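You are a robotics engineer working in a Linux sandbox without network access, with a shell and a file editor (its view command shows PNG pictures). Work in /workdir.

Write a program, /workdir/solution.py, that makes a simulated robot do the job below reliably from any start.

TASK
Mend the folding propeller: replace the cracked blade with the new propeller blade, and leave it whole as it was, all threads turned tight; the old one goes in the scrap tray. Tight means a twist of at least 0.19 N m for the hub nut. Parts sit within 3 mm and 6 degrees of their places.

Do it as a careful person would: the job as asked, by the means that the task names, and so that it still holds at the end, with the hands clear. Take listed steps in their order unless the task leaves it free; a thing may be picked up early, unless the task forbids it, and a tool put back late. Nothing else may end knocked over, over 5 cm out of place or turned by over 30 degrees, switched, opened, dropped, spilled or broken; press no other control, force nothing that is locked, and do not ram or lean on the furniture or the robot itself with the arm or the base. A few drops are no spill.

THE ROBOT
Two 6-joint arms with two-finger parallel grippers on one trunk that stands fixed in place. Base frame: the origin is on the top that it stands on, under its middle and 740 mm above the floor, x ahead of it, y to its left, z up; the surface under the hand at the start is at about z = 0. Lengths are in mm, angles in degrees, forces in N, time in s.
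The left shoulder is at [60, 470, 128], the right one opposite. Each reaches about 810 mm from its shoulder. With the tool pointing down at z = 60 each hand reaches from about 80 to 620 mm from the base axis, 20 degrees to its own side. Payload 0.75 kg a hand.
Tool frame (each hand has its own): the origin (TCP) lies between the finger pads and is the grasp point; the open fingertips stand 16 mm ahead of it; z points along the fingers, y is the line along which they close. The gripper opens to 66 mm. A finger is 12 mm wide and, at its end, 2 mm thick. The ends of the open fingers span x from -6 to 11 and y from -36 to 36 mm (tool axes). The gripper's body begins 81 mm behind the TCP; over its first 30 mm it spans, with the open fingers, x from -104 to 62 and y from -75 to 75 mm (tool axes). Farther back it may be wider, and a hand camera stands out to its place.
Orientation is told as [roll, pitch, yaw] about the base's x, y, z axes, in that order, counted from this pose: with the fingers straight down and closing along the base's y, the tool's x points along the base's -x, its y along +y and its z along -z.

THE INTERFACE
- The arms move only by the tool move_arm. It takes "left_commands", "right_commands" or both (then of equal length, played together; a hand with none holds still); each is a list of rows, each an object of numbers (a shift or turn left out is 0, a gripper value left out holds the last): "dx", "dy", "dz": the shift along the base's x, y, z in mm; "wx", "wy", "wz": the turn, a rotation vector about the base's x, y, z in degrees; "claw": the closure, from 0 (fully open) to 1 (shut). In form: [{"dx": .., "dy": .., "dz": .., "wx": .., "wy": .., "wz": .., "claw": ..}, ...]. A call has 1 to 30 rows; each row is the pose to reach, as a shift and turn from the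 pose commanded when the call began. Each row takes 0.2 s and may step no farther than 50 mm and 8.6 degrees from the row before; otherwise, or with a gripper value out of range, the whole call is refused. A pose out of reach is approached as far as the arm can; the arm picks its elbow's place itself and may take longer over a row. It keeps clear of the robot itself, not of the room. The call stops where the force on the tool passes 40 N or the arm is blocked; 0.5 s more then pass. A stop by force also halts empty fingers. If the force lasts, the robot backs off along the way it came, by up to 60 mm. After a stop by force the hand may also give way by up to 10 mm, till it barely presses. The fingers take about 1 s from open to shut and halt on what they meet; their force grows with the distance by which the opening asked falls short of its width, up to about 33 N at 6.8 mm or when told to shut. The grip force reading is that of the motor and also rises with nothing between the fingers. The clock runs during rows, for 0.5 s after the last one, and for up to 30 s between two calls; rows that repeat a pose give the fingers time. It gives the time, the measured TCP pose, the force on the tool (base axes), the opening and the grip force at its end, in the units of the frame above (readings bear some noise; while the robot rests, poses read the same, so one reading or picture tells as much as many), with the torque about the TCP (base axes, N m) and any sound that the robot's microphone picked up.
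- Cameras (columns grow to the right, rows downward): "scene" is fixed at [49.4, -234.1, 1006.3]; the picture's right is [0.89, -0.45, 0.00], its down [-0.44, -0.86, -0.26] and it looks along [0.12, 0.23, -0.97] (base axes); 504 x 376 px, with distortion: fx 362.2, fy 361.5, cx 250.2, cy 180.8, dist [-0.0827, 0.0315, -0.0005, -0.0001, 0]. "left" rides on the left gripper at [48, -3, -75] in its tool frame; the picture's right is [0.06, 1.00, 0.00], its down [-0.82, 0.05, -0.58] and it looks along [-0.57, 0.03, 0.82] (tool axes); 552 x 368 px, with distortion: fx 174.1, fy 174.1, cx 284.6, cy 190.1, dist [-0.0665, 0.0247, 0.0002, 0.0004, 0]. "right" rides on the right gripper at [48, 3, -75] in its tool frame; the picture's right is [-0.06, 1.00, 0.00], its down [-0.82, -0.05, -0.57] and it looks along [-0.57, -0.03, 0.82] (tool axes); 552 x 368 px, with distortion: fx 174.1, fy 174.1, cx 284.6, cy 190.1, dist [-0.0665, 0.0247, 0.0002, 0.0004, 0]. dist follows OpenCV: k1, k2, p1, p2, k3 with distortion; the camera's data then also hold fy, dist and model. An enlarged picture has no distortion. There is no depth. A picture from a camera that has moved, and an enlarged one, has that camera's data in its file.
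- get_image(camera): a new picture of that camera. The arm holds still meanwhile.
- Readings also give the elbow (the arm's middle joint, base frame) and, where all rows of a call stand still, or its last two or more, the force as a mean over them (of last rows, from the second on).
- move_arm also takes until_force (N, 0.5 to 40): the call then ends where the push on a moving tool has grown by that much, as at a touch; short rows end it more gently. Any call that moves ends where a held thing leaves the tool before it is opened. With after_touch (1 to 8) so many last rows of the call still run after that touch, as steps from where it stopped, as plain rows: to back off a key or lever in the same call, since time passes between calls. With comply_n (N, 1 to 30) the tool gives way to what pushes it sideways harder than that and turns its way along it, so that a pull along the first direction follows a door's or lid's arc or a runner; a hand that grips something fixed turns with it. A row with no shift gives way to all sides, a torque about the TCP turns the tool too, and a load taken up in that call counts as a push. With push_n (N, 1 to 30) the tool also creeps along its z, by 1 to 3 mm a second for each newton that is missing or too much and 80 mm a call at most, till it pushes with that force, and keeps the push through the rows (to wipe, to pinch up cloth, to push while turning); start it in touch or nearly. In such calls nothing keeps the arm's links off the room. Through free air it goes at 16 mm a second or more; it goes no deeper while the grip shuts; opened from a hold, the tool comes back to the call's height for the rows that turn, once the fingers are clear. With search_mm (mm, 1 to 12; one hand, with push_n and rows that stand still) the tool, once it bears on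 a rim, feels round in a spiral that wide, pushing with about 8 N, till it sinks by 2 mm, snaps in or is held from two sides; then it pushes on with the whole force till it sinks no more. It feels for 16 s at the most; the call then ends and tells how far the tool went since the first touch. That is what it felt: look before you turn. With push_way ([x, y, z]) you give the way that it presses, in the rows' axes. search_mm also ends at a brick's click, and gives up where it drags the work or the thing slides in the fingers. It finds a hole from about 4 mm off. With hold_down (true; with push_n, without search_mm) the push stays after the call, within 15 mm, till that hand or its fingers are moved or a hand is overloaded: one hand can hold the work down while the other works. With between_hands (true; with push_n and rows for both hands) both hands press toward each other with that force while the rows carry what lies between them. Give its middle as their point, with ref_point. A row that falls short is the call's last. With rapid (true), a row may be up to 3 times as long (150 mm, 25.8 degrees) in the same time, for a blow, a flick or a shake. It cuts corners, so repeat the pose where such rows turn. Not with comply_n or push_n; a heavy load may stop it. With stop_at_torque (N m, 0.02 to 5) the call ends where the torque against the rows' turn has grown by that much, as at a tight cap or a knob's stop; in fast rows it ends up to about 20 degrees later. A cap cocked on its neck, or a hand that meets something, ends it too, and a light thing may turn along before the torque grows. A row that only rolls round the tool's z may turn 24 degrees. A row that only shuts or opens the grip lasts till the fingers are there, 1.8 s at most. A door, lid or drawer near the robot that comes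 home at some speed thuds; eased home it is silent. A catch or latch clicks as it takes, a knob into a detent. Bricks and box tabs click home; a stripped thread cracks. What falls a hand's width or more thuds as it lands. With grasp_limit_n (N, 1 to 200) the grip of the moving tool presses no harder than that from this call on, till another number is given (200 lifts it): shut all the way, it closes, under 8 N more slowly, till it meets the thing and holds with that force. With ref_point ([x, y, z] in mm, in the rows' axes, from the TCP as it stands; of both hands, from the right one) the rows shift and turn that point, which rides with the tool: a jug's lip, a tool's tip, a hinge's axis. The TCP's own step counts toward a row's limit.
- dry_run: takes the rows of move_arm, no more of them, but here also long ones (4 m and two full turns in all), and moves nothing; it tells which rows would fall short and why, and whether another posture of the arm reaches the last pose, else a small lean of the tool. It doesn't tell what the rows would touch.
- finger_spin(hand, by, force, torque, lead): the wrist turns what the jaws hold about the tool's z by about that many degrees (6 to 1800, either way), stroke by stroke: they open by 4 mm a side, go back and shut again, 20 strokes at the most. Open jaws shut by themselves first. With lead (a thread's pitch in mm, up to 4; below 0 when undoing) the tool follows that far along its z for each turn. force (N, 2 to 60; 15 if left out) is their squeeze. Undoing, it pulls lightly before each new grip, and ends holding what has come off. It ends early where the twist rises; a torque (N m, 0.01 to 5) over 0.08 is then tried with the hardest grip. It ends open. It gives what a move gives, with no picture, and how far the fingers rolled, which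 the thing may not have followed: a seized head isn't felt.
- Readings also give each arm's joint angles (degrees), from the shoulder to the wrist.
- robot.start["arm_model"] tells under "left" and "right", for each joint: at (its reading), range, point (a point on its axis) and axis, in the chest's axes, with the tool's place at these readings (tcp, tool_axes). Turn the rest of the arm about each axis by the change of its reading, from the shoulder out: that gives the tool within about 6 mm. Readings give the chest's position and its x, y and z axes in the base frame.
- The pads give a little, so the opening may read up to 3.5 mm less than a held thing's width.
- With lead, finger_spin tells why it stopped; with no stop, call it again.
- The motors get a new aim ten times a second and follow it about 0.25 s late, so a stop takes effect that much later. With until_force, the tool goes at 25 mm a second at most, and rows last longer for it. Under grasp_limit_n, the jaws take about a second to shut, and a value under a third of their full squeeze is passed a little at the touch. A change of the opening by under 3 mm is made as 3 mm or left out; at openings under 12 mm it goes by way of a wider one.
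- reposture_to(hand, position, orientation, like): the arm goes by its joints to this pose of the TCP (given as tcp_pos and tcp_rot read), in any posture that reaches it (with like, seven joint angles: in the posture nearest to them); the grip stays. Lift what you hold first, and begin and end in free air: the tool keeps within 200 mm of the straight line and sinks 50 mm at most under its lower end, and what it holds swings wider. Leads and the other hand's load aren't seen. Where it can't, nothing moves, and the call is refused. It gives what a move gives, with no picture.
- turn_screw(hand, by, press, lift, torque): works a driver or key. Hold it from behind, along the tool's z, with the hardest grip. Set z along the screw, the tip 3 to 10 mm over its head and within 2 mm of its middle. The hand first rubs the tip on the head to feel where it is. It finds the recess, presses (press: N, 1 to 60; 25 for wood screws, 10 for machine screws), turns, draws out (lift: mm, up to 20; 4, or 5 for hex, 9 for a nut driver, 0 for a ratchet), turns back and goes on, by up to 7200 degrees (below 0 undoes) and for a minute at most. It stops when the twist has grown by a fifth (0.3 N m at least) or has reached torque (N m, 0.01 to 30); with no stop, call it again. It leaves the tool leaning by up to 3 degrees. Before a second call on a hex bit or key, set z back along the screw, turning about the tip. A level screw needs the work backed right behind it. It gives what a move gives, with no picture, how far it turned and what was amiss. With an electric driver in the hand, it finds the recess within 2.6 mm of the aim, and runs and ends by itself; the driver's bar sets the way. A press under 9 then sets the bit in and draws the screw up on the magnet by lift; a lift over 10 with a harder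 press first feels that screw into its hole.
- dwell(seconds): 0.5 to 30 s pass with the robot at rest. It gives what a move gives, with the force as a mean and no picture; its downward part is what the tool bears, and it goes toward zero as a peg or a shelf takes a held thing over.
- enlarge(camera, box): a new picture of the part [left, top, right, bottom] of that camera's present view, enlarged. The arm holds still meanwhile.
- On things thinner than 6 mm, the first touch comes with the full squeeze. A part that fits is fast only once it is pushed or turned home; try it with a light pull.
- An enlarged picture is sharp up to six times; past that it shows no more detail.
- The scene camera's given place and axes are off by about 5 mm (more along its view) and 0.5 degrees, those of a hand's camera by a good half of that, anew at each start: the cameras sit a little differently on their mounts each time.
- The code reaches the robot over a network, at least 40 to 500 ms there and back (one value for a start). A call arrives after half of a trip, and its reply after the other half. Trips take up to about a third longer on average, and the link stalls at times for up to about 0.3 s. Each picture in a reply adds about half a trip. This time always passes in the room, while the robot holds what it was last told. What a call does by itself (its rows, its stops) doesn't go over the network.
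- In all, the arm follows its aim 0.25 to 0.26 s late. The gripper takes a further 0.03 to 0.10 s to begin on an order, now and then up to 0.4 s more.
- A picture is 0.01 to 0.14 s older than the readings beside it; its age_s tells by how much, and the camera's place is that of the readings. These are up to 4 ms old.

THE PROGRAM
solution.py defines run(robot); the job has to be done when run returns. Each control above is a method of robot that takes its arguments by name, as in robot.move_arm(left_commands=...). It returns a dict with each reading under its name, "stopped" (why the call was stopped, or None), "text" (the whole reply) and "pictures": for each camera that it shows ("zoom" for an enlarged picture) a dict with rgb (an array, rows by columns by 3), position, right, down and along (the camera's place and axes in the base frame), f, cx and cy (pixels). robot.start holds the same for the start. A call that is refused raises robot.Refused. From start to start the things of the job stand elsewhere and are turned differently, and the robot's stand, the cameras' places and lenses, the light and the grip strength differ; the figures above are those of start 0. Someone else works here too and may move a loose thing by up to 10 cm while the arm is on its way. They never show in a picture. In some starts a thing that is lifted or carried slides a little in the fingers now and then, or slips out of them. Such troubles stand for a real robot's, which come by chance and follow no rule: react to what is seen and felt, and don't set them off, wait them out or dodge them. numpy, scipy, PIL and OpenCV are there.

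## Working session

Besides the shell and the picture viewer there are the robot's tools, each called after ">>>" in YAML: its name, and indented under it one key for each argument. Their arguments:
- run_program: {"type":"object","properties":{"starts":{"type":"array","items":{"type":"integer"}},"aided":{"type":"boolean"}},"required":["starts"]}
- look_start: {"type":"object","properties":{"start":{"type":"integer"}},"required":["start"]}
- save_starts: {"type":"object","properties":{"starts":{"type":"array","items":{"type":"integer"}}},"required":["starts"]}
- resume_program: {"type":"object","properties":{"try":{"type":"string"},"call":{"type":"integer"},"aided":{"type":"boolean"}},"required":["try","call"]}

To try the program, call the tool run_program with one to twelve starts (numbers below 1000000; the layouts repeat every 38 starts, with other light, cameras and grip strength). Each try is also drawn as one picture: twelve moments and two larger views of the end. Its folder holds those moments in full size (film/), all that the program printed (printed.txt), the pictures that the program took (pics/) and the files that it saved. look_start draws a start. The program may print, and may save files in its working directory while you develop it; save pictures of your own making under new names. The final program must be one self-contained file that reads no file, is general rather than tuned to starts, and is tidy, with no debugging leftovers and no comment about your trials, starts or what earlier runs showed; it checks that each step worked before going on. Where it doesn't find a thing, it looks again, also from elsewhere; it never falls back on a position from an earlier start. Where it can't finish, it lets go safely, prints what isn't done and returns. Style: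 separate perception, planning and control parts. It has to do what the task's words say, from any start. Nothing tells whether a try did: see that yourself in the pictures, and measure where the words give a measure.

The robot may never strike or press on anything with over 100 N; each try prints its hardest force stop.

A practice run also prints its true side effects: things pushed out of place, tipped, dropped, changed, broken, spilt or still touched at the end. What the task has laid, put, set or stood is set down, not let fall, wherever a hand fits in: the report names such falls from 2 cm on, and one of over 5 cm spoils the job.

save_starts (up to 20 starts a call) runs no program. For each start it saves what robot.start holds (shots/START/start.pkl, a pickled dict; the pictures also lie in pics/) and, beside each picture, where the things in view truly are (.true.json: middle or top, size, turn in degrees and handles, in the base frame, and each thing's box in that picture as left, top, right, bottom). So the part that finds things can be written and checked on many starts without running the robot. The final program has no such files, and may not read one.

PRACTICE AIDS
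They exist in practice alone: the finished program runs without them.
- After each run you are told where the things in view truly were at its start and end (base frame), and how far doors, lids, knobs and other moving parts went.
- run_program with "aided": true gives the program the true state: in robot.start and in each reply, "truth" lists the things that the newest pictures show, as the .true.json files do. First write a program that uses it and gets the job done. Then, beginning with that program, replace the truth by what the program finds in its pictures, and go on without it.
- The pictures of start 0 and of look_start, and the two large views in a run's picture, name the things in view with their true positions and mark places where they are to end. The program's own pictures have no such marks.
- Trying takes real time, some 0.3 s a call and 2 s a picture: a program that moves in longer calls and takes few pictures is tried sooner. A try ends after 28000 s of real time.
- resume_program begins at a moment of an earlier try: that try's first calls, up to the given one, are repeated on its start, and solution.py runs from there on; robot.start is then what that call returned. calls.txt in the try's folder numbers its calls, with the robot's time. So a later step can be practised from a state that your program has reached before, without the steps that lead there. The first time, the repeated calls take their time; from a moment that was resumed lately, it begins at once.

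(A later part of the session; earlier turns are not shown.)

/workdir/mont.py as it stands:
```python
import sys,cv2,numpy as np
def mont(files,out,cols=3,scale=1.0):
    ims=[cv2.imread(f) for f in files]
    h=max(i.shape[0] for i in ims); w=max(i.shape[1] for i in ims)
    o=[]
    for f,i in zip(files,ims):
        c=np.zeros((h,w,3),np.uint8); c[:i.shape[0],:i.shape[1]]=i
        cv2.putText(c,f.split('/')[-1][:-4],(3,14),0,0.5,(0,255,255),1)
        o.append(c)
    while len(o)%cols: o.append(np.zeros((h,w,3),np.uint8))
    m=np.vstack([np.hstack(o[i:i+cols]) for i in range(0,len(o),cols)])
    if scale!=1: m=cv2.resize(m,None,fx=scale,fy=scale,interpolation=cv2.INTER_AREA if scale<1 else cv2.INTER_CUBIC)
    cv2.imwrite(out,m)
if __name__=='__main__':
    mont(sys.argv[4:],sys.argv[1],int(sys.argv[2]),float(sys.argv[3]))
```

```bash
cd /workdir; cat dev/p5*.py dev/p7*.py
```

```text
# ============================================================================
# Planning: which hand takes a part and how, by which way, and to where
# ============================================================================

CARRY_HEIGHT, EASY_REACH, MAST_BERTH, MOST_EFFORT = 135.0, 440.0, 190.0, 15.0
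PAD, FINGERTIP = np.array([3.5, 0.0, 14.0]), np.array([4.0, 0.0, 16.0])
HAND_OUTLINE = np.array([(x, side * y, -81.0) for side in (1, -1) for x, y in
                         [(-104, 0), (-98, 35), (-55, 62), (-25, 75), (25, 75), (62, 45), (80, 0)]])
# Sections of a finger: its z in the tool, its ends in x, and its thickness.
FINGER_SECTIONS = [(16, -1, 9, 2), (6, -5, 10, 8), (-4, -8, 12, 14), (-24, -14, 16, 22), (-50, -20, 20, 32)]
# A round part that is let go at this tilt rocks onto its base.
ROCKING_TILT = 24.0
# Where a part may be set down, in the stand's frame.
PARKING_XS, PARKING_YS = (*range(-150, -80, 15), *range(90, 220, 15)), range(-240, 241, 20)


def hand_points(opening):
    """Points on the fingers, at this opening, and on the gripper's body."""
    fingers = [(x, side * (opening / 2 + out), z) for z, *ends, thick in FINGER_SECTIONS
               for x in ends for out in (0, thick) for side in (1, -1)]
    return np.vstack([fingers, HAND_OUTLINE])


def strain(arm, tool):
    """How near the ends of its joints' ranges an arm is at a pose: 0 at ease, infinite out of reach."""
    joints = arm.chain.reach(tool)
    if joints is None:
        return np.inf
    return (max(55 - joints[2], 0) ** 2 / 100 + max(25 - joints[4], 0) ** 2 / 20
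            + max(abs(joints[5]) - 120, 0) ** 2 / 200)


def effort(arm, tool):
    """The strain at a pose and above it."""
    return (strain(arm, tool) + strain(arm, at_height(tool, CARRY_HEIGHT))) / 2


def within_reach(arm, tool):
    """The pose itself or, near the end of the arm's reach, that pose with the fingers leaning outward."""
    axis = unit(np.cross(tool[:3, 3] - arm.chain.shoulder, Z))
    for lean in range(0, 31, 3):
        leaning = stepped(tool, np.r_[0, 0, 0, lean * axis])
        joints = arm.chain.reach(leaning)
        if joints is not None and joints[2] > 18:
            return leaning
    return tool


def facing(part, place, yaw):
    """Of the poses in which a part looks the same, the one nearest to this yaw; on its side, the one with y level."""
    if part.on_side(place) and not part.period:
        return pose(place[:3, 3], turn(bearing(place[:3, 2]) * Z) @ turn(tilt_of(place) * Y))
    twist = yaw - yaw_of(place)
    return place @ flat_pose((0, 0, 0), twist - (wrap(twist, part.period) if part.period else 0))


def grips(part):
    """The tool's poses on a part, each with a price.

    A blade may be taken from either end. Blades, and round parts on the table, may be taken at a slant. A part
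    on its side is taken with the tool leaning towards its top."""
    if part.on_side(part.pose):
        middle, tilt = min(part.points[:, 2].max() / 2, 14.0) * Z, tilt_of(part.pose)
        half = (tilt - ROCKING_TILT) / 2
        return [(price, pose(middle, turn((lean - tilt) * Y)) @ tool_pose((0, 0, 0), flip) @ pose(3 * Z - PAD))
                for price, lean, flip in ((0, half - 5, 0), (0, half + 5, 180), (60, 0, 0), (60, 0, 180))]
    if part.is_blade:
        ways = [(flip / 180 + slant / 5, flip, slant) for flip in (0, 180) for slant in (0, 8, 15)]
    else:
        ways = [(0, 0, 0)] if part.mounted or part.period else [(0, 0, 0), (20, 0, 24), (20, 0, -24)]
    return [(price, tool_pose(part.grip) @ pose(PAD, turn(flip * Z) @ turn(-slant * Y)) @ pose(-PAD))
            for price, flip, slant in ways]


def clash(bench, relief, tool, opening):
    """How deep the hand would reach into the job's things or into the robot itself."""
    points = carry(tool, hand_points(opening))
    return bench.room.clash(relief, points) + 3 * bench.room.into_robot(points)


def crowding(bench, part, tool):
    """How much room the hand and its open fingers lack round a part on the table."""
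    feet = np.array([(0, side * (part.width / 2 + out), 16) for side in (-1, 1) for out in (14, 26)])
    lack = np.maximum(5 - bench.space(carry(tool, feet), part), 0).sum()
    return lack + bench.room.intrusion(carry(tool, HAND_OUTLINE)) / 4


def plan_grip(arms, bench, part, places):
    """The arm and the grip that most easily take a part and, if they can, bring it to one of the places.

    Also gives the part's pose as that grip counts it. Of equally good arms, the first is chosen."""
    options, relief = [], bench.relief(part)
    for rank, arm in enumerate(arms):
        yaw = yaw_of(bench.stand) + arm.home_yaw
        for twist in (0,) if part.mounted or part.is_blade else range(-135, 181, 45):
            start = facing(part, part.pose, yaw + twist)
            for price, grip in grips(part):
                tool = start @ grip
                price += effort(arm, tool) + (0 if part.is_blade else 3 * rank + abs(twist) / 15)
                if not part.mounted:
                    price += crowding(bench, part, tool) + 3 * clash(bench, relief, tool, part.width + 20)
                price += min([MOST_EFFORT] + [effort(arm, facing(part, place, yaw) @ grip) for place in places])
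                options.append((price, arm, grip, start))
    price, arm, grip, start = min(options, key=lambda option: option[0])
    log('grip', part.name, arm.side, six(grip), six(start), price)  #DBG
    if np.isinf(price):
        raise Trouble(f"no hand can reach the {part.name}")
    return arm, grip, start


def plan_route(arm, room, start, goal, load):
    """The price and the waypoints of the clearest level way between two poses; load is in the tool's frame."""
    first, last = arm.chain.reach(start), arm.chain.reach(goal)
    if first is None or last is None:
        return np.inf, [goal]
    midway = arm.chain.forward((first + last) / 2)[0][:3, :3]
    if norm(gap(goal, start)[3:]) < 120:
        midway = stepped(start, gap(goal, start) / 2)[:3, :3]
    a, b = start[:3, 3], goal[:3, 3]
    outline, options = np.vstack([HAND_OUTLINE, load]), []
    for corner in ((a + b) / 2, np.r_[a[0], b[1:]], np.r_[b[0], a[1], b[2]]):
        for route in ([pose(corner, midway), goal],
                      [pose(a, midway), pose(a, goal[:3, :3]), pose(corner, goal[:3, :3]), goal],
                      [pose(corner, start[:3, :3]), pose(b, start[:3, :3]), pose(b, midway), goal]):
            line = line_through([start, *route], 20, 8)
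            price = len(line) / 10 + room.intrusion(np.vstack([carry(tool, outline) for tool in line]))
            options.append((price + max(strain(arm, tool) for tool in [*line[::4], *route]), route))
    return min(options, key=lambda option: option[0])


def poking(arm, bench, relief, point):
    """The price and the pose of the tool with the tips of its shut fingers at this point."""
    yaw = yaw_of(bench.stand) + arm.home_yaw
    tools = [(abs(twist) / 45, tool_pose(point, yaw + twist) @ pose(-FINGERTIP)) for twist in range(-135, 181, 45)]
    options = [(price + 3 * clash(bench, relief, tool, 0) + effort(arm, tool), tool) for price, tool in tools]
    return min(options, key=lambda option: option[0])


def plan_drag(arm, bench, part):
    """The tool's pose with its shut fingers on a flat part, and the shift that draws the part out into the open."""
    relief, ends = bench.relief(part), (45, 130) if part.is_blade else (-13, 13)
    pokes = [poking(arm, bench, relief, carry(part.pose, (x, 0, part.sight))) for x in np.linspace(*ends, 4)]
    tool = min(pokes, key=lambda poke: 3 * poke[0] - abs((inverse(bench.stand) @ poke[1])[0, 3]))[1]
    outline = carry(part.pose, part.footprint)

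    def price(shift):
        blocked = sum(bench.room.lookup(relief, outline + share * shift).mean() + clash(
            bench, relief, shifted(tool, share * shift), 0) for share in (0.25, 0.5, 0.75, 1.0))
        return blocked + strain(arm, shifted(tool, shift)) - np.minimum(bench.space(outline + shift, part), 35).mean()

    shift = min(ring(60, 0, count=16), key=price)
    log('drag', six(tool), shift)  #DBG
    return tool, shift


def plan_topple(arm, bench, part):
    """The tool's pose with its shut fingers beside a flat part that stands on edge, and the shift that fells it."""
    relief, middle = bench.relief(part), carry(part.pose, part.points.mean(0))
    across = unit(part.pose[:3, 2] * (1, 1, 0))
    pushes = [(poking(arm, bench, relief, middle - 22 * way + 6 * Z)[1], 36 * way) for way in (across, -across)]

    def price(push):
        tool, shift = push
        hindrance = clash(bench, relief, tool, 0) + clash(bench, relief, shifted(tool, shift), 0)
        return 3 * hindrance - min(bench.space((middle + shift)[None], part)[0], 35)

    log('topple', six(min(pushes, key=price)[0]), min(pushes, key=price)[1])  #DBG
    return min(pushes, key=price)


def resting_poses(arm):
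    """The poses about a point on the table in which an arm can leave its load.

    A part that it took lying on its side is brought so near upright that it rocks onto its base, or else is laid
    down again another way round."""
    part, slant = arm.load, 180 - tilt_of(arm.held)
    if part.period or slant < 30:
        return [flat_pose((0, 0, 0), yaw_of(tool_pose((0, 0, 0), arm.home_yaw) @ arm.held))]
    if slant > tilt_of(part.toppled) - 15:
        outward = bearing(arm.pose[:3, 3] - arm.chain.shoulder)
        return [flat_pose((0, 0, 0), outward + yaw) @ part.toppled for yaw in (135, 180, 225)]
    tipped = pose(part.width / 2 * np.sin(np.radians(ROCKING_TILT)) * Z, turn(ROCKING_TILT * Y))
    return [flat_pose((0, 0, 0), yaw) @ tipped for yaw in range(0, 360, 45)]


def plan_parking(arm, taker, bench):
    """A pose for an arm's load on the bare table: near the stand, clear of the rest, and easy for the taker."""
    part, grip, relief = arm.load, inverse(arm.held), bench.relief(arm.load)
    spine = np.outer(np.linspace(*np.sort(part.points[:, 0])[[0, -1]] + (13, -13), 7), X)
    parked = [other.pose[:2, 3] for other in bench.others(part) if not other.mounted]
    options = []
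    for x, y, resting in product(PARKING_XS, PARKING_YS, resting_poses(arm)):
        place = bench.stand @ shifted(resting, (x, y, 0))
        space = bench.space(carry(place, spine), part).min()
        if space > 35 and all(norm(place[:2, 3] - other) > 78 for other in parked):
            swept = np.vstack([carry(tool, HAND_OUTLINE) for tool in line_through([arm.pose, place @ grip], 20, 8)])
            stretch = max(norm(gap(place, pose(taker.chain.shoulder))[:2]) - EASY_REACH, 0)
            cramp = max(48 - space, 0) / 2 + max(MAST_BERTH - norm(place[:2, 3]), 0) / 5
            price = np.hypot(x, y) / 20 + cramp + stretch / 10 + bench.room.intrusion(swept)
            options.append((price + 3 * clash(bench, relief, place @ grip, part.width + 16), place))
    options = [(price + effort(arm, place @ grip), place) for price, place in options]
    price, place = min(options, key=lambda option: option[0], default=(np.inf, None))
    if np.isinf(price):
        raise Trouble(f"there is no room to put the {part.name} down")
    log('parking', part.name, six(inverse(bench.stand) @ place), six(place)[:2], price)  #DBG
    return place


def tray_places(tray):
    """The two poses in which a blade lies along the middle of the tray."""
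    return [tray @ flat_pose(TRAY_FLOOR * Z, yaw) @ pose(-BLADE_MIDDLE * X) for yaw in (0, 180)]


# ============================================================================
# The job
# ============================================================================

LOOKOUTS = [(200, 150, 230), (200, 380, 230)]


class Job:
    def __init__(self, robot):
        self.link, self.bench = Link(robot), Bench()
        self.hands = [Hand(self.link, side, self.bench) for side in ("left", "right")]
        self.fitter, self.nut_is_undone = None, False

    def use(self, hand):
        """Clears the table of the other hand."""
        for other in self.hands:
            if other is not hand:
                other.retire()
        return hand

    def nearest(self, place):
        return min(self.hands, key=lambda hand: norm(hand.chain.shoulder - place[:3, 3]) - 20 * hand.sign)

    def hunt(self, what, finder, hands=None):
        """Looks for a thing with the scene camera, and then with the hands from several places."""
        self.use(None)
        found = finder(self.link.look("scene"))
        for hand in hands or self.hands:
            for x, y, z in LOOKOUTS:
                if found is None:
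                    self.use(hand).travel(tool_pose((x, y * hand.sign, z), hand.home_yaw))
                    found = finder(hand.past_load(hand.see()[0]))
        if found is None:
            raise Trouble(f"the {what} is not to be seen")
        return found

    def survey(self):
        bench, seats = self.bench, BLADE_SEATS
        for hand in self.hands:
            hand.anchor()
            hand.open_to(FULL_OPENING)
        self.use(None)
        self.link.call("dwell", seconds=0.5)
        for hand in self.hands:
            hand.look()
        scene = self.link.look("scene")
        keep('scene', scene)  #DBG
        bench.stand = self.hunt("stand", lambda view: find_stand(view, *WORK_AREA, np.arange(-88, 90, 4.0)))
        bench.good.seat, bench.cracked.seat = seats
        self.fitter = self.nearest(bench.stand)
        for part, z in ((bench.bar, BAR_SEAT), (bench.nut, NUT_SEAT), (bench.spinner, NUT_SEAT)):
            part.seat = flat_pose((0, 0, z), self.fitter.home_yaw)
        for part in (bench.good, bench.cracked, bench.bar, bench.nut, bench.spinner):
            bench.mount(part)
        views, marks = [scene], np.zeros(2)
        for hand in sorted(self.hands, key=lambda hand: hand is self.fitter):
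            self.use(hand).gauge_camera()
            hand.travel(hand.over_stand(0, 70 * hand.sign, SURVEY_HEIGHT))
            view = hand.see()[0]
            guess = find_stand(view, bench.stand[:3, 3], 60, yaw_of(bench.stand) + np.arange(-10, 11, 2.0))
            hand.take_bearing([view], bench.stand if guess is None else guess)
            hand.take_bearing([view])
            views.append(view)
            for k, seat in enumerate(seats):
                place = bench.stand @ seat
                close = self.link.look_closer(hand.side, view, carry(place, WING_BODY[4:].reshape(-1, 3)))
                hand.hide_fingers(close)
                mark = blemish(close, place)
                log('blemish', k, mark); keep(f'wing{k}', close, ([], place))  #DBG
                marks[k] += mark or 0.0
        bad = int(np.argmax(marks))
        bench.good.seat, bench.cracked.seat, bench.new.seat = seats[1 - bad], seats[bad], seats[bad]
        bench.mount(bench.good)
        bench.mount(bench.cracked)
        columns = [(np.zeros(3), 42.0, 3.0)] + [(hand.chain.shoulder, 55.0, 40.0) for hand in self.hands]
        bench.room = Room(views, bench.stand, columns)
        cv2.imwrite('room.png', np.hstack([bench.room.bare * 3, bench.room.depth * 3]).clip(0, 255).astype(np.uint8))  #DBG

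    def holder(self, part):
        return next((hand for hand in self.hands if hand.load is part), None)

    def locate(self, part):
        """Finds a part whose place is in doubt: on its seat, near where it was, or anywhere on the table."""
        bench = self.bench
        part.mounted = False
        if part.pose is not None:
            if norm(gap(part.pose, bench.stand @ part.seat)[:2]) < 25:
                part.lost = part.fallen = not self.use(self.fitter).look_on_stand(part)
                if part.mounted:
                    return
            try:
                return self.use(self.nearest(part.pose)).look_over(part)
            except Trouble as trouble:
                print(f"Looking further: {trouble}.")
        part.pose = self.hunt(part.name, lambda view: bench.find(view, part, *WORK_AREA))
        self.use(self.nearest(part.pose)).look_over(part)

    def pick_up(self, part, places):
        bench = self.bench
        if part.lost or part.pose is None:
            self.locate(part)
        if part.period and part.on_side(part.pose):
            hand = self.use(self.nearest(part.pose))
            return hand.drag(part, *plan_topple(hand, bench, part))
        hands = sorted(self.hands, key=lambda hand: hand is not self.fitter)
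        hand, grip, part.pose = plan_grip(hands, bench, part, places)
        part.seat = facing(part, part.seat, hand.home_yaw)
        may_drag = part is bench.bar or (part.is_blade and part.fallen)
        self.use(hand)
        if part is bench.nut and not self.nut_is_undone:
            hand.unscrew()
            hand.close_on(part)
            hand.lift_off()
            self.nut_is_undone = True
        elif part.mounted:
            hand.take_from_stand(part, grip)
        elif may_drag and clash(bench, bench.relief(part), part.pose @ grip, part.width + 20) > 3:
            hand.drag(part, *plan_drag(hand, bench, part))
        else:
            hand.take_from_table(part, grip)

    def take(self, part, places=()):
        """Gives a hand that holds a part and can bring it to one of the places.

        Where the hand that reaches the part cannot, it sets the part down for the other one."""
        for _ in range(8):
            hand = self.holder(part)
            if hand is None:
                self.pick_up(part, places)
            elif hand.holds_askew():
                self.use(hand).put_down(plan_parking(hand, hand, self.bench))
                part.lost = part.fallen = True
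            elif not places or hand.can_bring([facing(part, place, hand.home_yaw) for place in places]):
                return self.use(hand)
            else:
                other = next(other for other in self.hands if other is not hand)
                self.use(hand).put_down(plan_parking(hand, other, self.bench))
        raise Trouble(f"no hand has got the {part.name}")

    def set_aside(self, part):
        hand = self.take(part)
        hand.put_down(plan_parking(hand, self.fitter, self.bench))

    def find_tray(self):
        self.bench.tray = self.hunt("scrap tray", lambda view: find_tray(view, *WORK_AREA), self.hands[::-1])

    def scrap(self):
        bench, part = self.bench, self.bench.cracked
        if not self.holder(part):
            self.find_tray()
        hand = self.take(part, tray_places(bench.tray))
        for _ in range(4):
            was, bench.tray = bench.tray, self.use(hand).spot_tray()
            if bench.tray is None:
                self.find_tray()
            elif norm(gap(bench.tray, was)[:2]) < 40:
                break
        hand.put_down(min(tray_places(bench.tray), key=lambda place: norm(gap(place, hand.load_pose)[3:])))
        part.lost = True
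        hand.open_to(FULL_OPENING)
        hand.travel(at_height(part.pose @ pose(-30 * X) @ inverse(hand.held), CARRY_HEIGHT + 30))
        view = hand.see()[0]
        tray, found = find_tray(view, bench.tray[:3, 3], 130), part.fit([view], part.pose, [5, 5, 3, 2, 2, 3], 10)
        log('in tray', six(found.pose), gap(found.pose, part.pose), found.support, found.count); keep('intray', view, (part.shape, found.pose))  #DBG
        if tray is None or found.support < 0.4 or not in_tray(tray, found.pose):
            raise Trouble("the cracked blade is not seen in the tray")
        bench.tray, part.pose, part.lost = tray, found.pose, False

    def fit_part(self, part, height, push, slack):
        """Puts a part on the stand at this height. push: how far the aim may go beyond; slack: the miss allowed."""
        hand = self.take(part, [self.bench.stand @ part.seat])
        hand.slide_on()
        hand.press_home(height, push, slack)
        hand.release()
        hand.check_seat(part, height, slack)

    def check_good_blade(self):
        """Puts the good blade back if it has been knocked off its seat."""
        good = self.bench.good
        if good.lost:
            self.locate(good)
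        if not good.mounted:
            self.fit_part(good, BLADE_SEAT, 5, 7.0)

    def steps(self):
        bench = self.bench
        return [("look the propeller over", self.survey),
                ("take the spinner off", lambda: self.set_aside(bench.spinner)),
                ("take the hub nut off", lambda: self.set_aside(bench.nut)),
                ("take the clamp bar off", lambda: self.set_aside(bench.bar)),
                ("put the cracked blade in the scrap tray", self.scrap),
                ("fit the new blade", lambda: self.fit_part(bench.new, BLADE_SEAT, 5, 7.0)),
                ("keep the good blade in its place", self.check_good_blade),
                ("fit the clamp bar", lambda: self.fit_part(bench.bar, BAR_SEAT, 8, 1.5)),
                ("start the hub nut", lambda: self.fit_part(bench.nut, THREAD_START, 5, 2.0)),
                ("turn the hub nut tight", lambda: self.use(self.fitter).screw_tight()),
                ("press the spinner on", lambda: self.fit_part(bench.spinner, NUT_SEAT, 20, 1.5))]

    def attempt(self, name, step):
        """Tries a step a few times. Tells whether it worked."""
        for _ in range(5):
            try:
                step()
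                return True
            except Trouble as trouble:
                print(f"Could not {name}: {trouble}.")
                log('TROUBLE', trouble, _T[0]); truth('')  #DBG
                self.bench.good.lost = True
            for hand in self.hands:
                try:
                    hand.come_free()
                except Trouble as trouble:
                    print(f"While backing away: {trouble}.")
        return False

    def let_go(self):
        for hand in self.hands:
            if hand.load:
                self.use(hand).put_down(plan_parking(hand, hand, self.bench))

    def run(self):
        steps = self.steps()
        log('=====', steps[0][0], _T[0])  #DBG
        while steps and self.attempt(*steps[0]):
            steps.pop(0)
            log('=====', steps[0][0] if steps else 'end', _T[0])  #DBG
        self.attempt("let go", self.let_go)
        self.attempt("clear the hands", lambda: self.use(None))
        print("Not done: " + "; ".join(name for name, _ in steps) + "." if steps else "The propeller is mended.")


def run(robot):
    robot = Rec(robot)  #DBG
    Job(robot).run()
```

```bash
cd /workdir; cat dev/p6*.py
```

```text
# ============================================================================
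# Control: what a hand can do
# ============================================================================

HUB_OUTLINE = lathe([(33, 38), (14, 85)])
FINGERTIPS = np.array([(-1.2, 0, 16), (9.0, 0, 16)])
GAUGE_SPOTS, SURVEY_HEIGHT = [(0, 70), (50, 70), (0, 150), (50, 190)], 185.0
STROKE = 143.0
DOUBLE_STROKE_LEAD = 2 * STROKE / 360 * THREAD_PITCH
# Twists as the wrist reads them, in N m; its own friction adds about 0.05.
SNUG_TWIST, ENOUGH_TWIST, FULL_TWIST = 0.16, 0.29, 0.34


class Hand(Arm):
    """An arm with its camera at the bench. 'load' is the part that it holds, 'held' that part's pose in the tool."""

    def __init__(self, link, side, bench):
        super().__init__(link, side)
        self.bench, self.load, self.held = bench, None, None
        self.home_yaw = -90.0 * self.sign
        self.rest_pose = tool_pose((330, 470 * self.sign, 270))

    # --- Seeing ---

    def see(self, *close):
        """A wide view, and an enlarged one of each set of points."""
        wide = self.look()
        views = [wide] + [self.link.look_closer(self.side, wide, points) for points in close]
        for view in views:
            self.hide_fingers(view)
        return views

    def gauge_camera(self):
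        """Measures how the camera sits on the hand, from a spot where nothing dark lies behind the fingers."""
        fits = []
        for x, y in GAUGE_SPOTS:
            self.travel(within_reach(self, self.over_stand(x, y * self.sign, SURVEY_HEIGHT)))
            fits.append(self.fit_fingers())
            if fits[-1].support > 0.85:
                break
        found = max(fits, key=lambda found: found.support)
        if found.support < 0.5:
            raise Trouble(f"the {self.side} hand does not see its fingers")
        self.mount = inverse(found.pose) @ self.mount

    def past_load(self, view):
        for body in self.load.bodies if self.load else []:
            view = view.without(carry(self.load_pose, body))
        return view

    def take_bearing(self, views, guess=None):
        """Corrects the hand's pose, and the views' cameras, by the stand's landmarks."""
        stand, shape = self.bench.stand, self.bench.landmarks()
        clear = [self.past_load(view) for view in views]
        near, far = ([3, 3, 3, 1, 1, 1], 5), ([15, 15, 15, 4, 4, 4], 14)
        for spread, reach in (near, far) if guess is None else (far,):
            found = fit(clear, shape, stand if guess is None else guess, spread, reach)
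            log('bearing', gap(stand @ inverse(found.pose) @ self.pose, self.pose), found.support, found.count, found.doubt); keep('bearing', clear[-1], (shape, found.pose))  #DBG
            if found.count > 70 and found.support > 0.3:
                correction = stand @ inverse(found.pose)
                self.set_true_pose(correction @ self.pose)
                for view in views:
                    view.camera = correction @ view.camera
                return
        raise Trouble(f"the {self.side} hand does not see the stand")

    @property
    def load_pose(self):
        return self.pose @ self.held

    def has_grip(self):
        return -4.0 < self.opening - self.load.width < 3.0

    def check_grip(self):
        if not self.has_grip():
            raise Trouble(f"the {self.load.name} is not in the fingers")

    def measure_load(self, views):
        """Measures how the part lies in the fingers. A turn in them counts only where it is plainly seen."""
        self.check_grip()
        views = [view.within(self.pose) for view in views]
        found = self.load.fit(views, self.held, [3, 1, 3, 1, 4 if self.load.period else 1.5, 1], 5)
        if found.doubt[4] > max(0.45, abs(gap(found.pose, self.held)[4]) / 5):
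            log('   unsure', gap(found.pose, self.held), found.support, found.doubt[4])  #DBG
            found = self.load.fit(views, self.held, [3, 1, 3, 0.3, 0.3, 0.3], 5)
        log('load', self.load.name, six(found.pose), gap(found.pose, self.held), found.support, found.count, found.doubt); keep('load', views[-1], (self.load.shape, found.pose)); truth(self.load.name)  #DBG
        if found.support < 0.2:
            raise Trouble(f"the {self.load.name} is not seen in the fingers")
        self.held = found.pose

    def load_outline(self):
        return carry(self.load_pose, self.load.bodies[0])

    def study_hub(self):
        """Takes a close bearing at the hub, and measures the load if there is one."""
        outline = carry(self.bench.stand, HUB_OUTLINE)
        views = self.see(np.vstack([outline, self.load_outline()]) if self.load else outline)
        if self.load:
            self.measure_load(views)
        self.take_bearing(views)
        return views

    def measure_seat(self, part, views, *heights):
        """A part's pose on the stand, if it is on its pin or shaft near one of these heights; else None."""
        seat = self.bench.stand @ part.seat
        fits = [part.fit(views, at_height(seat, height), [0.3, 0.3, 4, 0.7, 0.7, 2], 5) for height in heights]
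        found = max(fits, key=lambda found: found.count)
        log('seat', part.name, heights, gap(found.pose, at_height(seat, 0)), found.support, found.count); keep('seat', views[-1], (part.shape, found.pose))  #DBG
        return found.pose if found.support > 0.2 and norm(gap(found.pose, seat)[:2]) < 2.5 else None

    def spot(self, part):
        """Finds a part below the hand, near where it was. Tells whether it has kept its place."""
        part.lost = True
        found = self.bench.find(self.see()[0], part, part.pose[:3, 3], 170 if part.is_blade else 130, part.fallen)
        if found is None:
            raise Trouble(f"the {part.name} is not where it was")
        was, part.pose, part.lost = part.pose, facing(part, found, yaw_of(part.pose)), False
        return norm(gap(part.pose, was)[:2]) < 20 and norm(gap(part.pose, was)[3:]) < 15

    def look_over(self, part):
        self.open_to(FULL_OPENING)
        middle = carry(part.pose, part.points.mean(0))
        self.travel(within_reach(self, tool_pose((*middle[:2], CARRY_HEIGHT + 20), self.home_yaw)))
        self.spot(part)

    def look_on_stand(self, part):
        """Tells whether a part is on its pin or shaft, and notes how high."""
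        self.open_to(FULL_OPENING)
        self.travel(within_reach(self, self.over_stand(0, part.seat[1, 3], CARRY_HEIGHT + 10)))
        self.take_bearing(self.see())
        views = self.study_hub()
        place = self.measure_seat(part, views, *np.arange(part.seat[2, 3], part.mouth, 6.0))
        if place is None or place[2, 3] > part.mouth:
            return False
        if part.period:
            miss = gap(part.fit(views, place, [4, 4, 8, 8, 8, 4], 10).pose, self.bench.stand @ part.seat)
            log('on stand', miss)  #DBG
            if norm(miss[:2]) > 2.5 or norm(miss[3:]) > 4:
                return False
        self.bench.mount(part, max(place[2, 3], part.seat[2, 3]))
        return True

    # --- Going about ---

    def travel(self, goal, height=CARRY_HEIGHT):
        """Rises clear of the things on the table, goes over the goal by the clearest way, and sinks to it."""
        start = self.pose
        if norm(gap(goal, start)[:2]) < 15 and norm(gap(goal, start)[3:]) < 20:
            return self.move(goal, pace=12)
        ends = [within_reach(self, at_height(p, max(p[2, 3], height))) for p in (start, goal)]
        route = plan_route(self, self.bench.room, *ends, self.load_points())[1] if self.bench.room else ends[1:]
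        self.move(ends[0], *route, goal)

    def load_points(self):
        return carry(self.held, self.load.points[::6]) if self.load else np.zeros((0, 3))

    def retire(self):
        if norm(gap(self.rest_pose, self.pose)[:3]) > 40:
            self.travel(self.rest_pose)

    def over_stand(self, x, y, z):
        return self.bench.stand @ tool_pose((x, y, z), self.home_yaw)

    def come_free(self):
        """After a trouble: keeps a load that is free and firmly held, else opens; then rises straight up."""
        self.anchor()
        part = self.load
        if part and (part.mounted or not self.has_grip()):
            self.load, part.lost, part.fallen = None, True, True
            part.pose = self.pose @ self.held
        if not self.load and self.opening < FULL_OPENING - 4:
            self.open_to(max(self.opening, part.width if part else 0) + 14)
        if self.pose[2, 3] < CARRY_HEIGHT - 5:
            self.move(within_reach(self, at_height(self.pose, CARRY_HEIGHT)), pace=4, free=False)

    # --- Taking and leaving ---

    def grasp(self, part, grip):
        """Comes down on a part from close above and shuts the fingers on it."""
        goal = part.pose @ grip
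        self.move(shifted(goal, 12 * Z), pace=10)
        self.settle(shifted(goal, 12 * Z), 1.5, angle=1.0, tries=2)
        self.move(goal, pace=4)
        self.settle(goal, 1.0, angle=1.0, tries=4)
        self.close_on(part)

    def close_on(self, part):
        self.send([self.slack_aim()])
        self.load, self.held = part, inverse(self.pose) @ part.pose
        self.shut()
        self.held = inverse(self.pose) @ part.pose
        self.held[1, 3] = 0.0
        st(self, 'shut on ' + part.name)  #DBG
        self.check_grip()

    def release(self):
        """Opens the fingers round the load, and notes where it was left."""
        part = self.load
        part.pose, self.load = self.load_pose, None
        self.send([self.slack_aim()])
        self.open_to(part.width + 16)
        self.move(shifted(self.pose, 35 * Z), pace=8)

    def take_from_stand(self, part, grip):
        self.open_to(part.width + 18)
        above = shifted(part.pose @ grip, 32 * Z)
        self.travel(at_height(above, max(above[2, 3], CARRY_HEIGHT)))
        self.take_bearing(self.see())
        self.move(above, pace=12)
        self.study_hub()
        self.grasp(part, grip)
        self.lift_off()

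    def lift_off(self):
        """Draws the load straight up, off its pin or shaft."""
        part = self.load
        self.move(shifted(self.pose, (part.tip + 9 - self.load_pose[2, 3]) * Z), pace=3, free=False)
        st(self, 'lifted')  #DBG
        part.mounted = False
        self.study_hub()
        if self.load_pose[2, 3] < part.tip - 2:
            raise Trouble(f"the {part.name} did not come off")

    def take_from_table(self, part, grip):
        """Takes a loose part, unless it turns out to lie elsewhere; then it only notes the new place."""
        self.open_to(FULL_OPENING)
        self.travel(shifted(part.pose @ grip, 65 * Z))
        if not self.spot(part):
            return
        part.lost = True
        self.open_to(part.width + 20)
        self.move(shifted(part.pose @ grip, 30 * Z), pace=10)
        views = self.see(carry(part.pose, 1.6 * part.bodies[0]))
        found = part.fit(views, part.pose, [5, 5, 4, 5, 5, 4] if tilt_of(part.pose) > 4 else [4, 4, 3, 1.5, 1.5, 3], 7)
        log('close', part.name, six(found.pose), gap(found.pose, part.pose), found.support, found.count, found.doubt); keep('close', views[-1], (part.shape, found.pose))  #DBG
        if found.support < 0.4:
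            raise Trouble(f"the {part.name} is not where it was")
        part.pose = facing(part, found.pose, yaw_of(part.pose))
        self.grasp(part, grip)
        part.lost = part.fallen = False
        self.move(shifted(self.pose, 20 * Z), pace=5, free=False)
        self.measure_load(self.see(self.load_outline()))

    def drag(self, part, tool, shift):
        """Draws or pushes a flat part over the table with the tips of the shut fingers."""
        part.lost = True
        self.shut()
        self.travel(shifted(tool, 15 * Z))
        self.settle(shifted(tool, 15 * Z), 1.5, angle=1.5, tries=2)
        self.move(shifted(tool, -5 * Z), pace=3, free=False)
        st(self, 'drag from'); truth(part.name.split()[-1])  #DBG
        self.move(shifted(tool, shift - 5 * Z), pace=4, free=False)
        st(self, 'drag to'); truth(part.name.split()[-1])  #DBG
        self.move(shifted(tool, shift + 30 * Z), pace=6, free=False)
        part.pose = shifted(part.pose, shift)

    def holds_askew(self):
        return not self.load.period and tilt_of(self.held) < 165

    def can_bring(self, places):
        return any(effort(self, place @ inverse(self.held)) < MOST_EFFORT for place in places)

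    def put_down(self, place):
        """Lowers the load till it, or else the fingertips, rest on what is under this pose."""
        self.travel(shifted(place, 25 * Z) @ inverse(self.held))
        self.measure_load(self.see(self.load_outline()))
        goal = place @ inverse(self.held)
        floor, tips = carry(place, self.load.points)[:, 2].min(), carry(goal, FINGERTIPS)[:, 2].min()
        goal = shifted(goal, max(floor - tips, 0) * Z)
        self.move(shifted(goal, 6 * Z), pace=8)
        self.move(shifted(goal, -2.5 * Z), pace=2.5, free=False)
        st(self, 'down')  #DBG
        self.check_grip()
        self.release()

    def spot_tray(self):
        """Carries the blade to beside the tray, where it does not hide it. Tells where the tray is, or None."""
        start, tray = at_height(self.pose, CARRY_HEIGHT), self.bench.tray
        goals = [at_height(place @ pose((-55, side, 0)) @ inverse(self.held), CARRY_HEIGHT)
                 for place in tray_places(tray) if self.can_bring([place]) for side in (-70, 70)]
        if not goals:
            raise Trouble("the scrap tray is out of reach")
        self.travel(min(goals, key=lambda goal: plan_route(self, self.bench.room, start, goal, self.load_points())[0]))
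        return find_tray(self.past_load(self.see()[0]), tray[:3, 3], 130)

    # --- Fitting ---

    def holding_at(self, height, offset=(0, 0)):
        """The tool's pose that has the load over its seat, with its underside at this height."""
        seat = shifted(at_height(self.load.seat, height), (*offset, 0))
        return self.bench.stand @ seat @ inverse(self.held)

    def load_miss(self, height, offset=(0, 0)):
        return gap(self.holding_at(height, offset) @ self.held, self.load_pose)

    def line_up(self, height, offset):
        for _ in range(4):
            self.settle(self.holding_at(height, offset), 0.4, self.held[:3, 3], 0.8)
            self.study_hub()
            miss = self.load_miss(height, offset)
            log('line up', miss)  #DBG
            if norm(miss[:2]) < (0.9 if self.load.is_blade else 0.6) and abs(miss[2]) < 2 and norm(miss[3:]) < 2:
                return

    def slide_on(self):
        """Brings the load over its pin or shaft, and some millimetres down it."""
        part = self.load
        self.travel(self.holding_at(SHAFT_TOP + 14))
        self.study_hub()
        for height in np.arange(part.mouth + 6, SHAFT_TOP + 8, 14.0)[:2][::-1]:
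            self.move(self.holding_at(height), pace=6)
            self.study_hub()
        for offset in [(0, 0), (0, 0), (0, 1), (0, -1), (1, 0), (-1, 0)]:
            self.move(self.holding_at(part.mouth + 3, offset), pace=2)
            self.line_up(part.mouth + 3, offset)
            self.move(self.holding_at(part.mouth - 5.5, offset), pace=1.2, free=False)
            self.study_hub()
            miss = self.load_miss(part.mouth)
            st(self, 'slid'); log('   miss', miss)  #DBG
            if miss[2] > 2.2 and norm(miss[:2]) < 3:
                return
            self.move(self.holding_at(part.mouth + 4), pace=2, free=False)
        raise Trouble(f"the {part.name} does not go on")

    def press_home(self, height, most, slack):
        """Pushes the load down to this height, within the slack, aiming up to 'most' mm beyond it."""
        for beyond in np.arange(2, most + 1, 3):
            self.move(self.holding_at(height - beyond), pace=2, free=False)
            st(self, 'pressed'); log('   miss', self.load_miss(height))  #DBG
            self.check_grip()
            if self.load_pose[2, 3] < height + 1.2 and (most < 10 or self.link.readings.get("heard")):
                return
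        if self.load_pose[2, 3] > height + slack + 1:
            raise Trouble(f"the {self.load.name} does not go down to its seat")

    def check_seat(self, part, height, slack):
        """Makes sure that a part that was let go sits at this height, within the slack, and points the right way."""
        part.lost = True
        place = self.measure_seat(part, self.study_hub(), height)
        if place is None or abs(place[2, 3] - height) > slack or abs(gap(place, self.bench.stand @ part.seat)[5]) > 4:
            raise Trouble(f"the {part.name} is not on its seat")
        self.bench.mount(part, height)
        part.lost = False

    # --- Turning the nut ---

    def nut_grip(self, rise=0.0):
        return self.over_stand(0, 0, self.nut_height + self.bench.nut.grip[2] + rise)

    @property
    def nut_height(self):
        return self.bench.nut.pose[2, 3]

    def rolled(self, aim, angle):
        """An aim with the wrist rolled this far, in the way in which it has room."""
        return aim @ flat_pose((0, 0, 0), -self.sign * angle)

    def straddle_nut(self):
        """Puts the open fingers round the nut, on its axis."""
        self.open_to(self.bench.nut.width + 18)
        self.travel(self.nut_grip(30))
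        self.study_hub()
        self.move(self.nut_grip(1), pace=5)
        self.follow_nut(0.0)

    def follow_nut(self, rise):
        """Measures the nut's height, which has changed by about this much, and brings the fingers level with it."""
        nut = self.bench.nut
        place = self.measure_seat(nut, self.study_hub(), np.clip(self.nut_height + rise, NUT_SEAT, THREAD_START))
        if place is None:
            raise Trouble("the hub nut is not seen on the shaft")
        self.bench.mount(nut, place[2, 3])
        self.settle(self.nut_grip(), 2.0, angle=1.2, tries=3)

    def spin_nut(self, way):
        """Two quick strokes on the nut; way is +1 to undo it, -1 to run it down. Tells how far it rose."""
        start, opened = self.nut_height, self.bench.nut.width + 10
        aim = self.slack_aim(self.nut_grip(way * DOUBLE_STROKE_LEAD / 2))
        self.send([aim])
        out = [self.rolled(aim, STROKE * k / 6) for k in range(7)]
        shut_out = way == self.sign
        aims = out + out[::-1] if shut_out else out[1:] + out[::-1] + out[:1]
        openings = [0.0] * 7 + [opened] * 7 if shut_out else [opened] * 6 + [0.0] * 7 + [opened]
        self.send(aims * 2, openings * 2)
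        st(self, 'strokes')  #DBG
        self.follow_nut(way * DOUBLE_STROKE_LEAD)
        return self.nut_height - start

    def twist_nut(self):
        """One slow clockwise stroke, which ends once the nut is tight. Tells the hardest twist that it held."""
        opened, aim = self.bench.nut.width + 10, self.slack_aim(self.nut_grip())
        start, end = (STROKE, 0.0) if self.sign > 0 else (0.0, STROKE)
        self.send([aim] + [self.rolled(aim, start * k / 6) for k in range(1, 7)], [opened] * 7)
        self.shut()
        angle, twists = start, [0.0, 0.0]
        while angle != end and min(twists[-2:]) < FULL_TWIST:
            step = 14.0 if max(twists[-2:]) < SNUG_TWIST else 4.0 if twists[-1] < FULL_TWIST else 1.0
            angle += np.clip(end - angle, -step, step)
            self.send([self.rolled(aim, angle)] * 2)
            twists.append(self.reading("torque")[2])
            if max(twists) > ENOUGH_TWIST and max(twists[-3:]) < max(twists) - 0.05:
                break
        log('twists', np.array(twists), 'w', self.opening)  #DBG
        self.open_to(opened)
        self.send([self.rolled(aim, angle * k / 6) for k in range(5, -1, -1)])
        self.follow_nut(-abs(angle - start) / 360 * THREAD_PITCH)
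        return max(map(min, zip(twists, twists[1:])))

    def unscrew(self):
        """Turns the nut till it is at the top of its thread and rises no more."""
        self.straddle_nut()
        for _ in range(14):
            if self.spin_nut(1) < DOUBLE_STROKE_LEAD / 2 and self.nut_height > THREAD_START - 1.2:
                return
        raise Trouble("the hub nut does not come loose")

    def screw_tight(self):
        """Runs the nut down and tightens it: to the full twist or, where the fingers slip, twice to enough."""
        self.straddle_nut()
        for _ in range(14):
            if self.nut_height < NUT_SEAT + 1.1:
                break
            self.spin_nut(-1)
        else:
            raise Trouble("the hub nut does not run down")
        twists = [0.0, 0.0]
        while len(twists) < 9 and twists[-1] < FULL_TWIST and twists[-2] < ENOUGH_TWIST:
            twists = sorted([*twists, self.twist_nut()])
        if twists[-1] < ENOUGH_TWIST or self.nut_height > NUT_SEAT + 1.0:
            raise Trouble("the hub nut does not come tight")
```

```bash
cd /workdir; cat dev/dbg.py dev/lib.py dev/drop.py; cd runs/039_start111; python3 /workdir/mont.py /tmp/m.png 4 0.7 v198_side0.png v198_side1.png v201_side0.png v201_side1.png v205_side0.png v205_side1.png v208_side0.png v208_side1.png
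```

```text
import pickle, os, glob, json, time, traceback
np.set_printoptions(precision=2, suppress=True, linewidth=170)
_LOG=open('log.txt','w'); _N=[0]; _REC=[]; _L=[None]; _T=[0.0]
REPLAY=None
KEEP=True
def log(*a):
    _LOG.write(f"#{_N[0]} "+' '.join(f'{x:.2f}' if isinstance(x,(float,np.floating)) else str(x) for x in a)+'\n'); _LOG.flush()
def six(p):
    R=p[:3,:3]
    if R[2,2]<0: R=R@FINGERS_DOWN
    return np.r_[p[:3,3],Rotation.from_matrix(R).as_euler('xyz',degrees=True)]
def _pack(r):
    r=dict(r); r['pictures']={k:{**v,'rgb':cv2.imencode('.png',np.asarray(v['rgb'],np.uint8))[1].tobytes()} for k,v in (r.get('pictures') or {}).items()}
    return r
def _unpack(r):
    r=dict(r); r['pictures']={k:{**v,'rgb':cv2.imdecode(np.frombuffer(v['rgb'],np.uint8),1)} for k,v in (r.get('pictures') or {}).items()}
    return r
class Rec:
    def __init__(self,robot):
        self.robot=robot; self.old=[]; self.Refused=robot.Refused
        self.start=robot.start
        if REPLAY:
            old=pickle.load(open(f'/workdir/runs/{REPLAY[0]}/rec.pkl','rb'))
            self.start=_unpack(old[0][2]); self.old=old[1:REPLAY[1]+1]
        _REC.append(('start',{},_pack(self.start))); _L[0]=self.start
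    def __getattr__(self,name):
        def f(**kw):
            if self.old:
                n,k,r=self.old.pop(0); assert n==name,(n,name,_N[0])
                r=_unpack(r)
            else:
                try: r=getattr(self.robot,name)(**kw)
                except self.Refused as e:
                    log('REFUSED',name,e); raise
            _N[0]+=1; _L[0]=r; _REC.append((name,kw,_pack(r))); _T[0]=r.get('time',_T[0])
            if r.get('stopped'): log('STOPPED',name,r['stopped'][:110])
            for l in r['text'].split('\n'):
                if l.startswith('heard'): log(l)
            return r
        return f
def st(a,tag=''):
    log(tag,a.side,six(a.pose),'F',a.reading('force'),'T',a.reading('torque'),'w',a.opening,'g',a.reading('grasp_force'),'t',_T[0])
def truth(*names):
    for t in _L[0].get('truth') or []:
        if 'centre' in t and any(n in t['name'] for n in names): log('   truth',t['name'],t['centre'],t['yaw'],t['tilt'])
def extra(r): log('   text:',' | '.join(l for l in r['text'].split('\n') if not l.startswith(('left','right','chest','time'))))
def keep(tag,view,*items):
    if not KEEP: return
    im=np.clip(view.image,0,255).astype(np.uint8)[:,:,::-1].copy()
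    im[view.hidden>0]=im[view.hidden>0]*0.7+np.array([40,0,0])
    v=copy.copy(view); v.image=np.clip(v.image,0,255).astype(np.uint8)
    if KEEP==2 or KEEP is True: pickle.dump((v.__dict__,[p for s,p in items]),open(f'v{_N[0]:03d}_{tag}.pkl','wb'))
    for shape,place in items:
        for c in shape:
            pts=c.outline(carry(inverse(place),view.camera[:3,3]))[0]
            if len(pts):
                for u in view.pixels(carry(place,pts))[::2]:
                    if abs(u).max()<2000: cv2.circle(im,tuple(np.round(u*8).astype(int)),5,(255,0,255),-1,cv2.LINE_AA,3)
    cv2.imwrite(f'v{_N[0]:03d}_{tag}.png',im)
def done(): pickle.dump(_REC,open('rec.pkl','wb'))

_run=run
def run(robot):
    try: _run(robot)
    except Exception:
        log(traceback.format_exc()); print(traceback.format_exc())
    finally: done()
import sys,pickle,glob,os,json
for f in sorted(os.path.basename(f) for f in glob.glob('/workdir/dev/p[0-9]*.py')): exec(compile(open(f'/workdir/dev/{f}').read(),f,'exec'))
np.set_printoptions(precision=2, suppress=True, linewidth=190)
def six(p):
    R=p[:3,:3]
    if R[2,2]<0: R=R@FINGERS_DOWN
    return np.r_[p[:3,3],Rotation.from_matrix(R).as_euler('xyz',degrees=True)]
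def vload(f):
    d,ps=pickle.load(open(f,'rb')); v=View.__new__(View); v.__dict__=d; v.image=v.image.astype(np.float32); return v,ps
def draw(view,items,out=None,s=1):
    im=np.clip(view.image,0,255).astype(np.uint8)[:,:,::-1].copy()
    im=cv2.resize(im,None,fx=s,fy=s,interpolation=cv2.INTER_CUBIC)
    for shape,place in items:
        for c in shape:
            pts=c.outline(carry(inverse(place),view.camera[:3,3]))[0]
            if len(pts):
                for u in view.pixels(carry(place,pts)):
                    if abs(u).max()<2000: cv2.circle(im,tuple(np.round(((u+.5)*s-.5)*8).astype(int)),6,(255,0,255),-1,cv2.LINE_AA,3)
    if out: cv2.imwrite(out,im)
    return im
def back(view,px,z):
    p=cv2.undistortPoints(np.array(px,float).reshape(-1,1,2),np.array([[view.focal[0],0,view.centre[0]],[0,view.focal[1],view.centre[1]],[0,0,1]]),view.dist)[:,0]
    d=np.c_[p,np.ones(len(p))]@view.camera[:3,:3].T; o=view.camera[:3,3]
    return o+d*((z-o[2])/d[:,2])[:,None]

VERB=[False]
def log(*a):
    if VERB[0]: print(*a)
def keep(*a): pass
def shot(k):
    s=pickle.load(open(f'/workdir/shots/{k}/start.pkl','rb')); T={}
    for f in glob.glob(f'/workdir/shots/{k}/**/*.true.json',recursive=True):
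        J=json.load(open(f)); J=J if isinstance(J,list) else J.get('things',J)
        for t in J:
            if 'centre' in t:
                n=t['name']
                if n=='propeller blade': n='new' if t['centre'][2]<40 else 'good'
                T[n]=t
    return s,T

# dev hook: lets a part go in mid air, to practise recovery.  (part, nth time held, 'lift'|'carry', fraction)
DROPS={
 20:[('spinner',1,'lift',1),('clamp bar',2,'carry',0.5)],
 21:[('spinner',1,'carry',0.5),('new blade',1,'carry',0.2)],
 22:[('hub nut',1,'lift',1),('spinner',2,'carry',0.5)],
 23:[('hub nut',1,'carry',0.5),('new blade',1,'carry',0.6)],
 24:[('clamp bar',1,'lift',1),('hub nut',2,'carry',0.5)],
 25:[('clamp bar',1,'carry',0.5),('new blade',1,'carry',0.9)],
 26:[('cracked blade',1,'lift',1),('clamp bar',2,'carry',0.85)],
 27:[('cracked blade',1,'carry',0.5),('hub nut',2,'carry',0.85)],
 29:[('cracked blade',1,'carry',0.2),('spinner',2,'carry',0.85)],
 30:[('spinner',1,'carry',0.25),('hub nut',2,'carry',0.3)],
 31:[('hub nut',1,'carry',0.25),('clamp bar',2,'carry',0.3)],
 32:[('clamp bar',1,'carry',0.25),('spinner',2,'carry',0.3)],
}
_D=[]; _HELD={}; _MODE=[None]
def _which(robot):
    for k in DROPS:
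        s=pickle.load(open(f'/workdir/shots/{k}/start.pkl','rb'))
        if norm(np.array(s['pictures']['scene']['position'])-robot.start['pictures']['scene']['position'])<1: return k
_close,_lift,_travel,_move=Hand.close_on,Hand.lift_off,Hand.travel,Arm.move
def close_on(s,part):
    _close(s,part); _HELD[part.name]=_HELD.get(part.name,0)+1
def _due(s,mode):
    for d in _D:
        if s.load and d[0]==s.load.name and _HELD.get(d[0])==d[1] and d[2]==mode: return d
def _drop(s,d):
    _D.remove(d); log('DROP',d,six(s.load_pose)); w=s.load.width
    s.open_to(w+7); s.shut(); s.anchor(); raise Trouble('the held thing left the tool')
def lift_off(s):
    _MODE[0]='lift'
    try: _lift(s)
    finally: _MODE[0]=None
def travel(s,*a,**k):
    _MODE[0]='carry'
    try: _travel(s,*a,**k)
    finally: _MODE[0]=None
def move(s,*goals,**k):
    d=_due(s,_MODE[0])
    if not d: return _move(s,*goals,**k)
    L=line_through([s.pose,*goals],5,6); n=max(1,int(d[3]*(len(L)-1)))
    _move(s,*L[1:n+1][::-1][::4][::-1],**k); _drop(s,d)
Hand.close_on,Hand.lift_off,Hand.travel,Hand.move=close_on,lift_off,travel,move
_run2=run
def run(robot):
    k=_which(robot) if not REPLAY else int(REPLAY[0].split('start')[1]); _D.extend(DROPS.get(k,[])); log('drops',k,_D); _run2(robot)
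```

View /tmp/m.png

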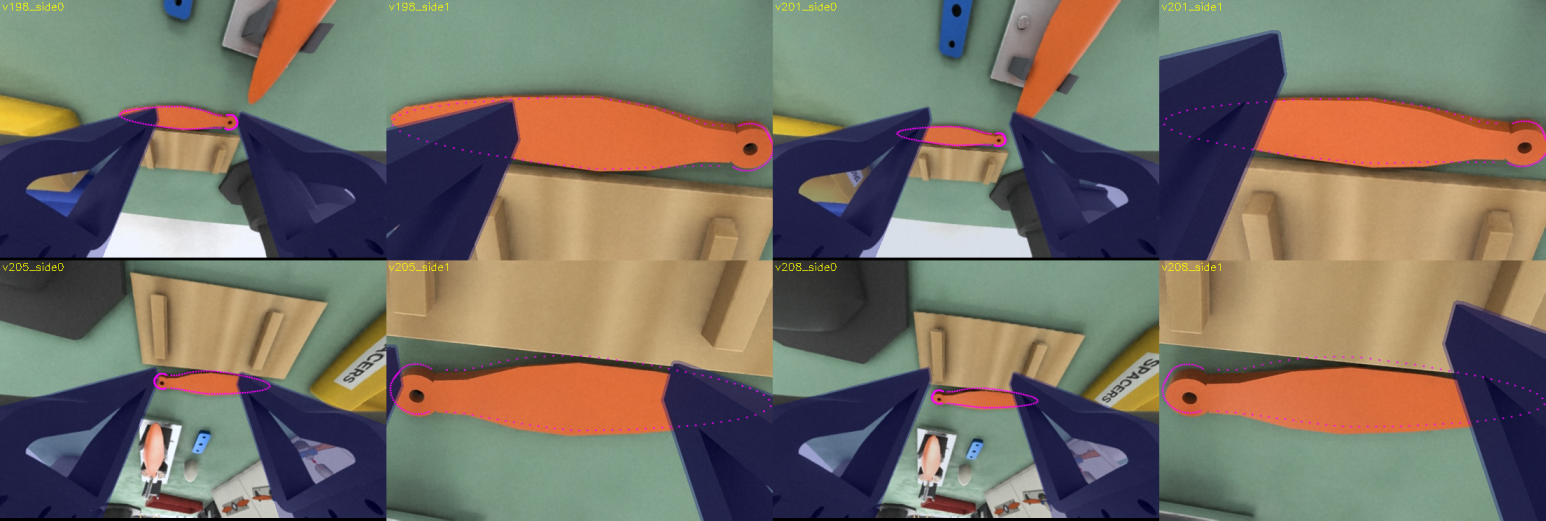

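```bash
cd /workdir/runs/039_start111; python3 /workdir/mont.py /tmp/m.png 3 1.0 v172_close.png v194_close.png v179_load.png v201_side1.png v208_side1.png v190_find.png
```

```text
(no output)
```

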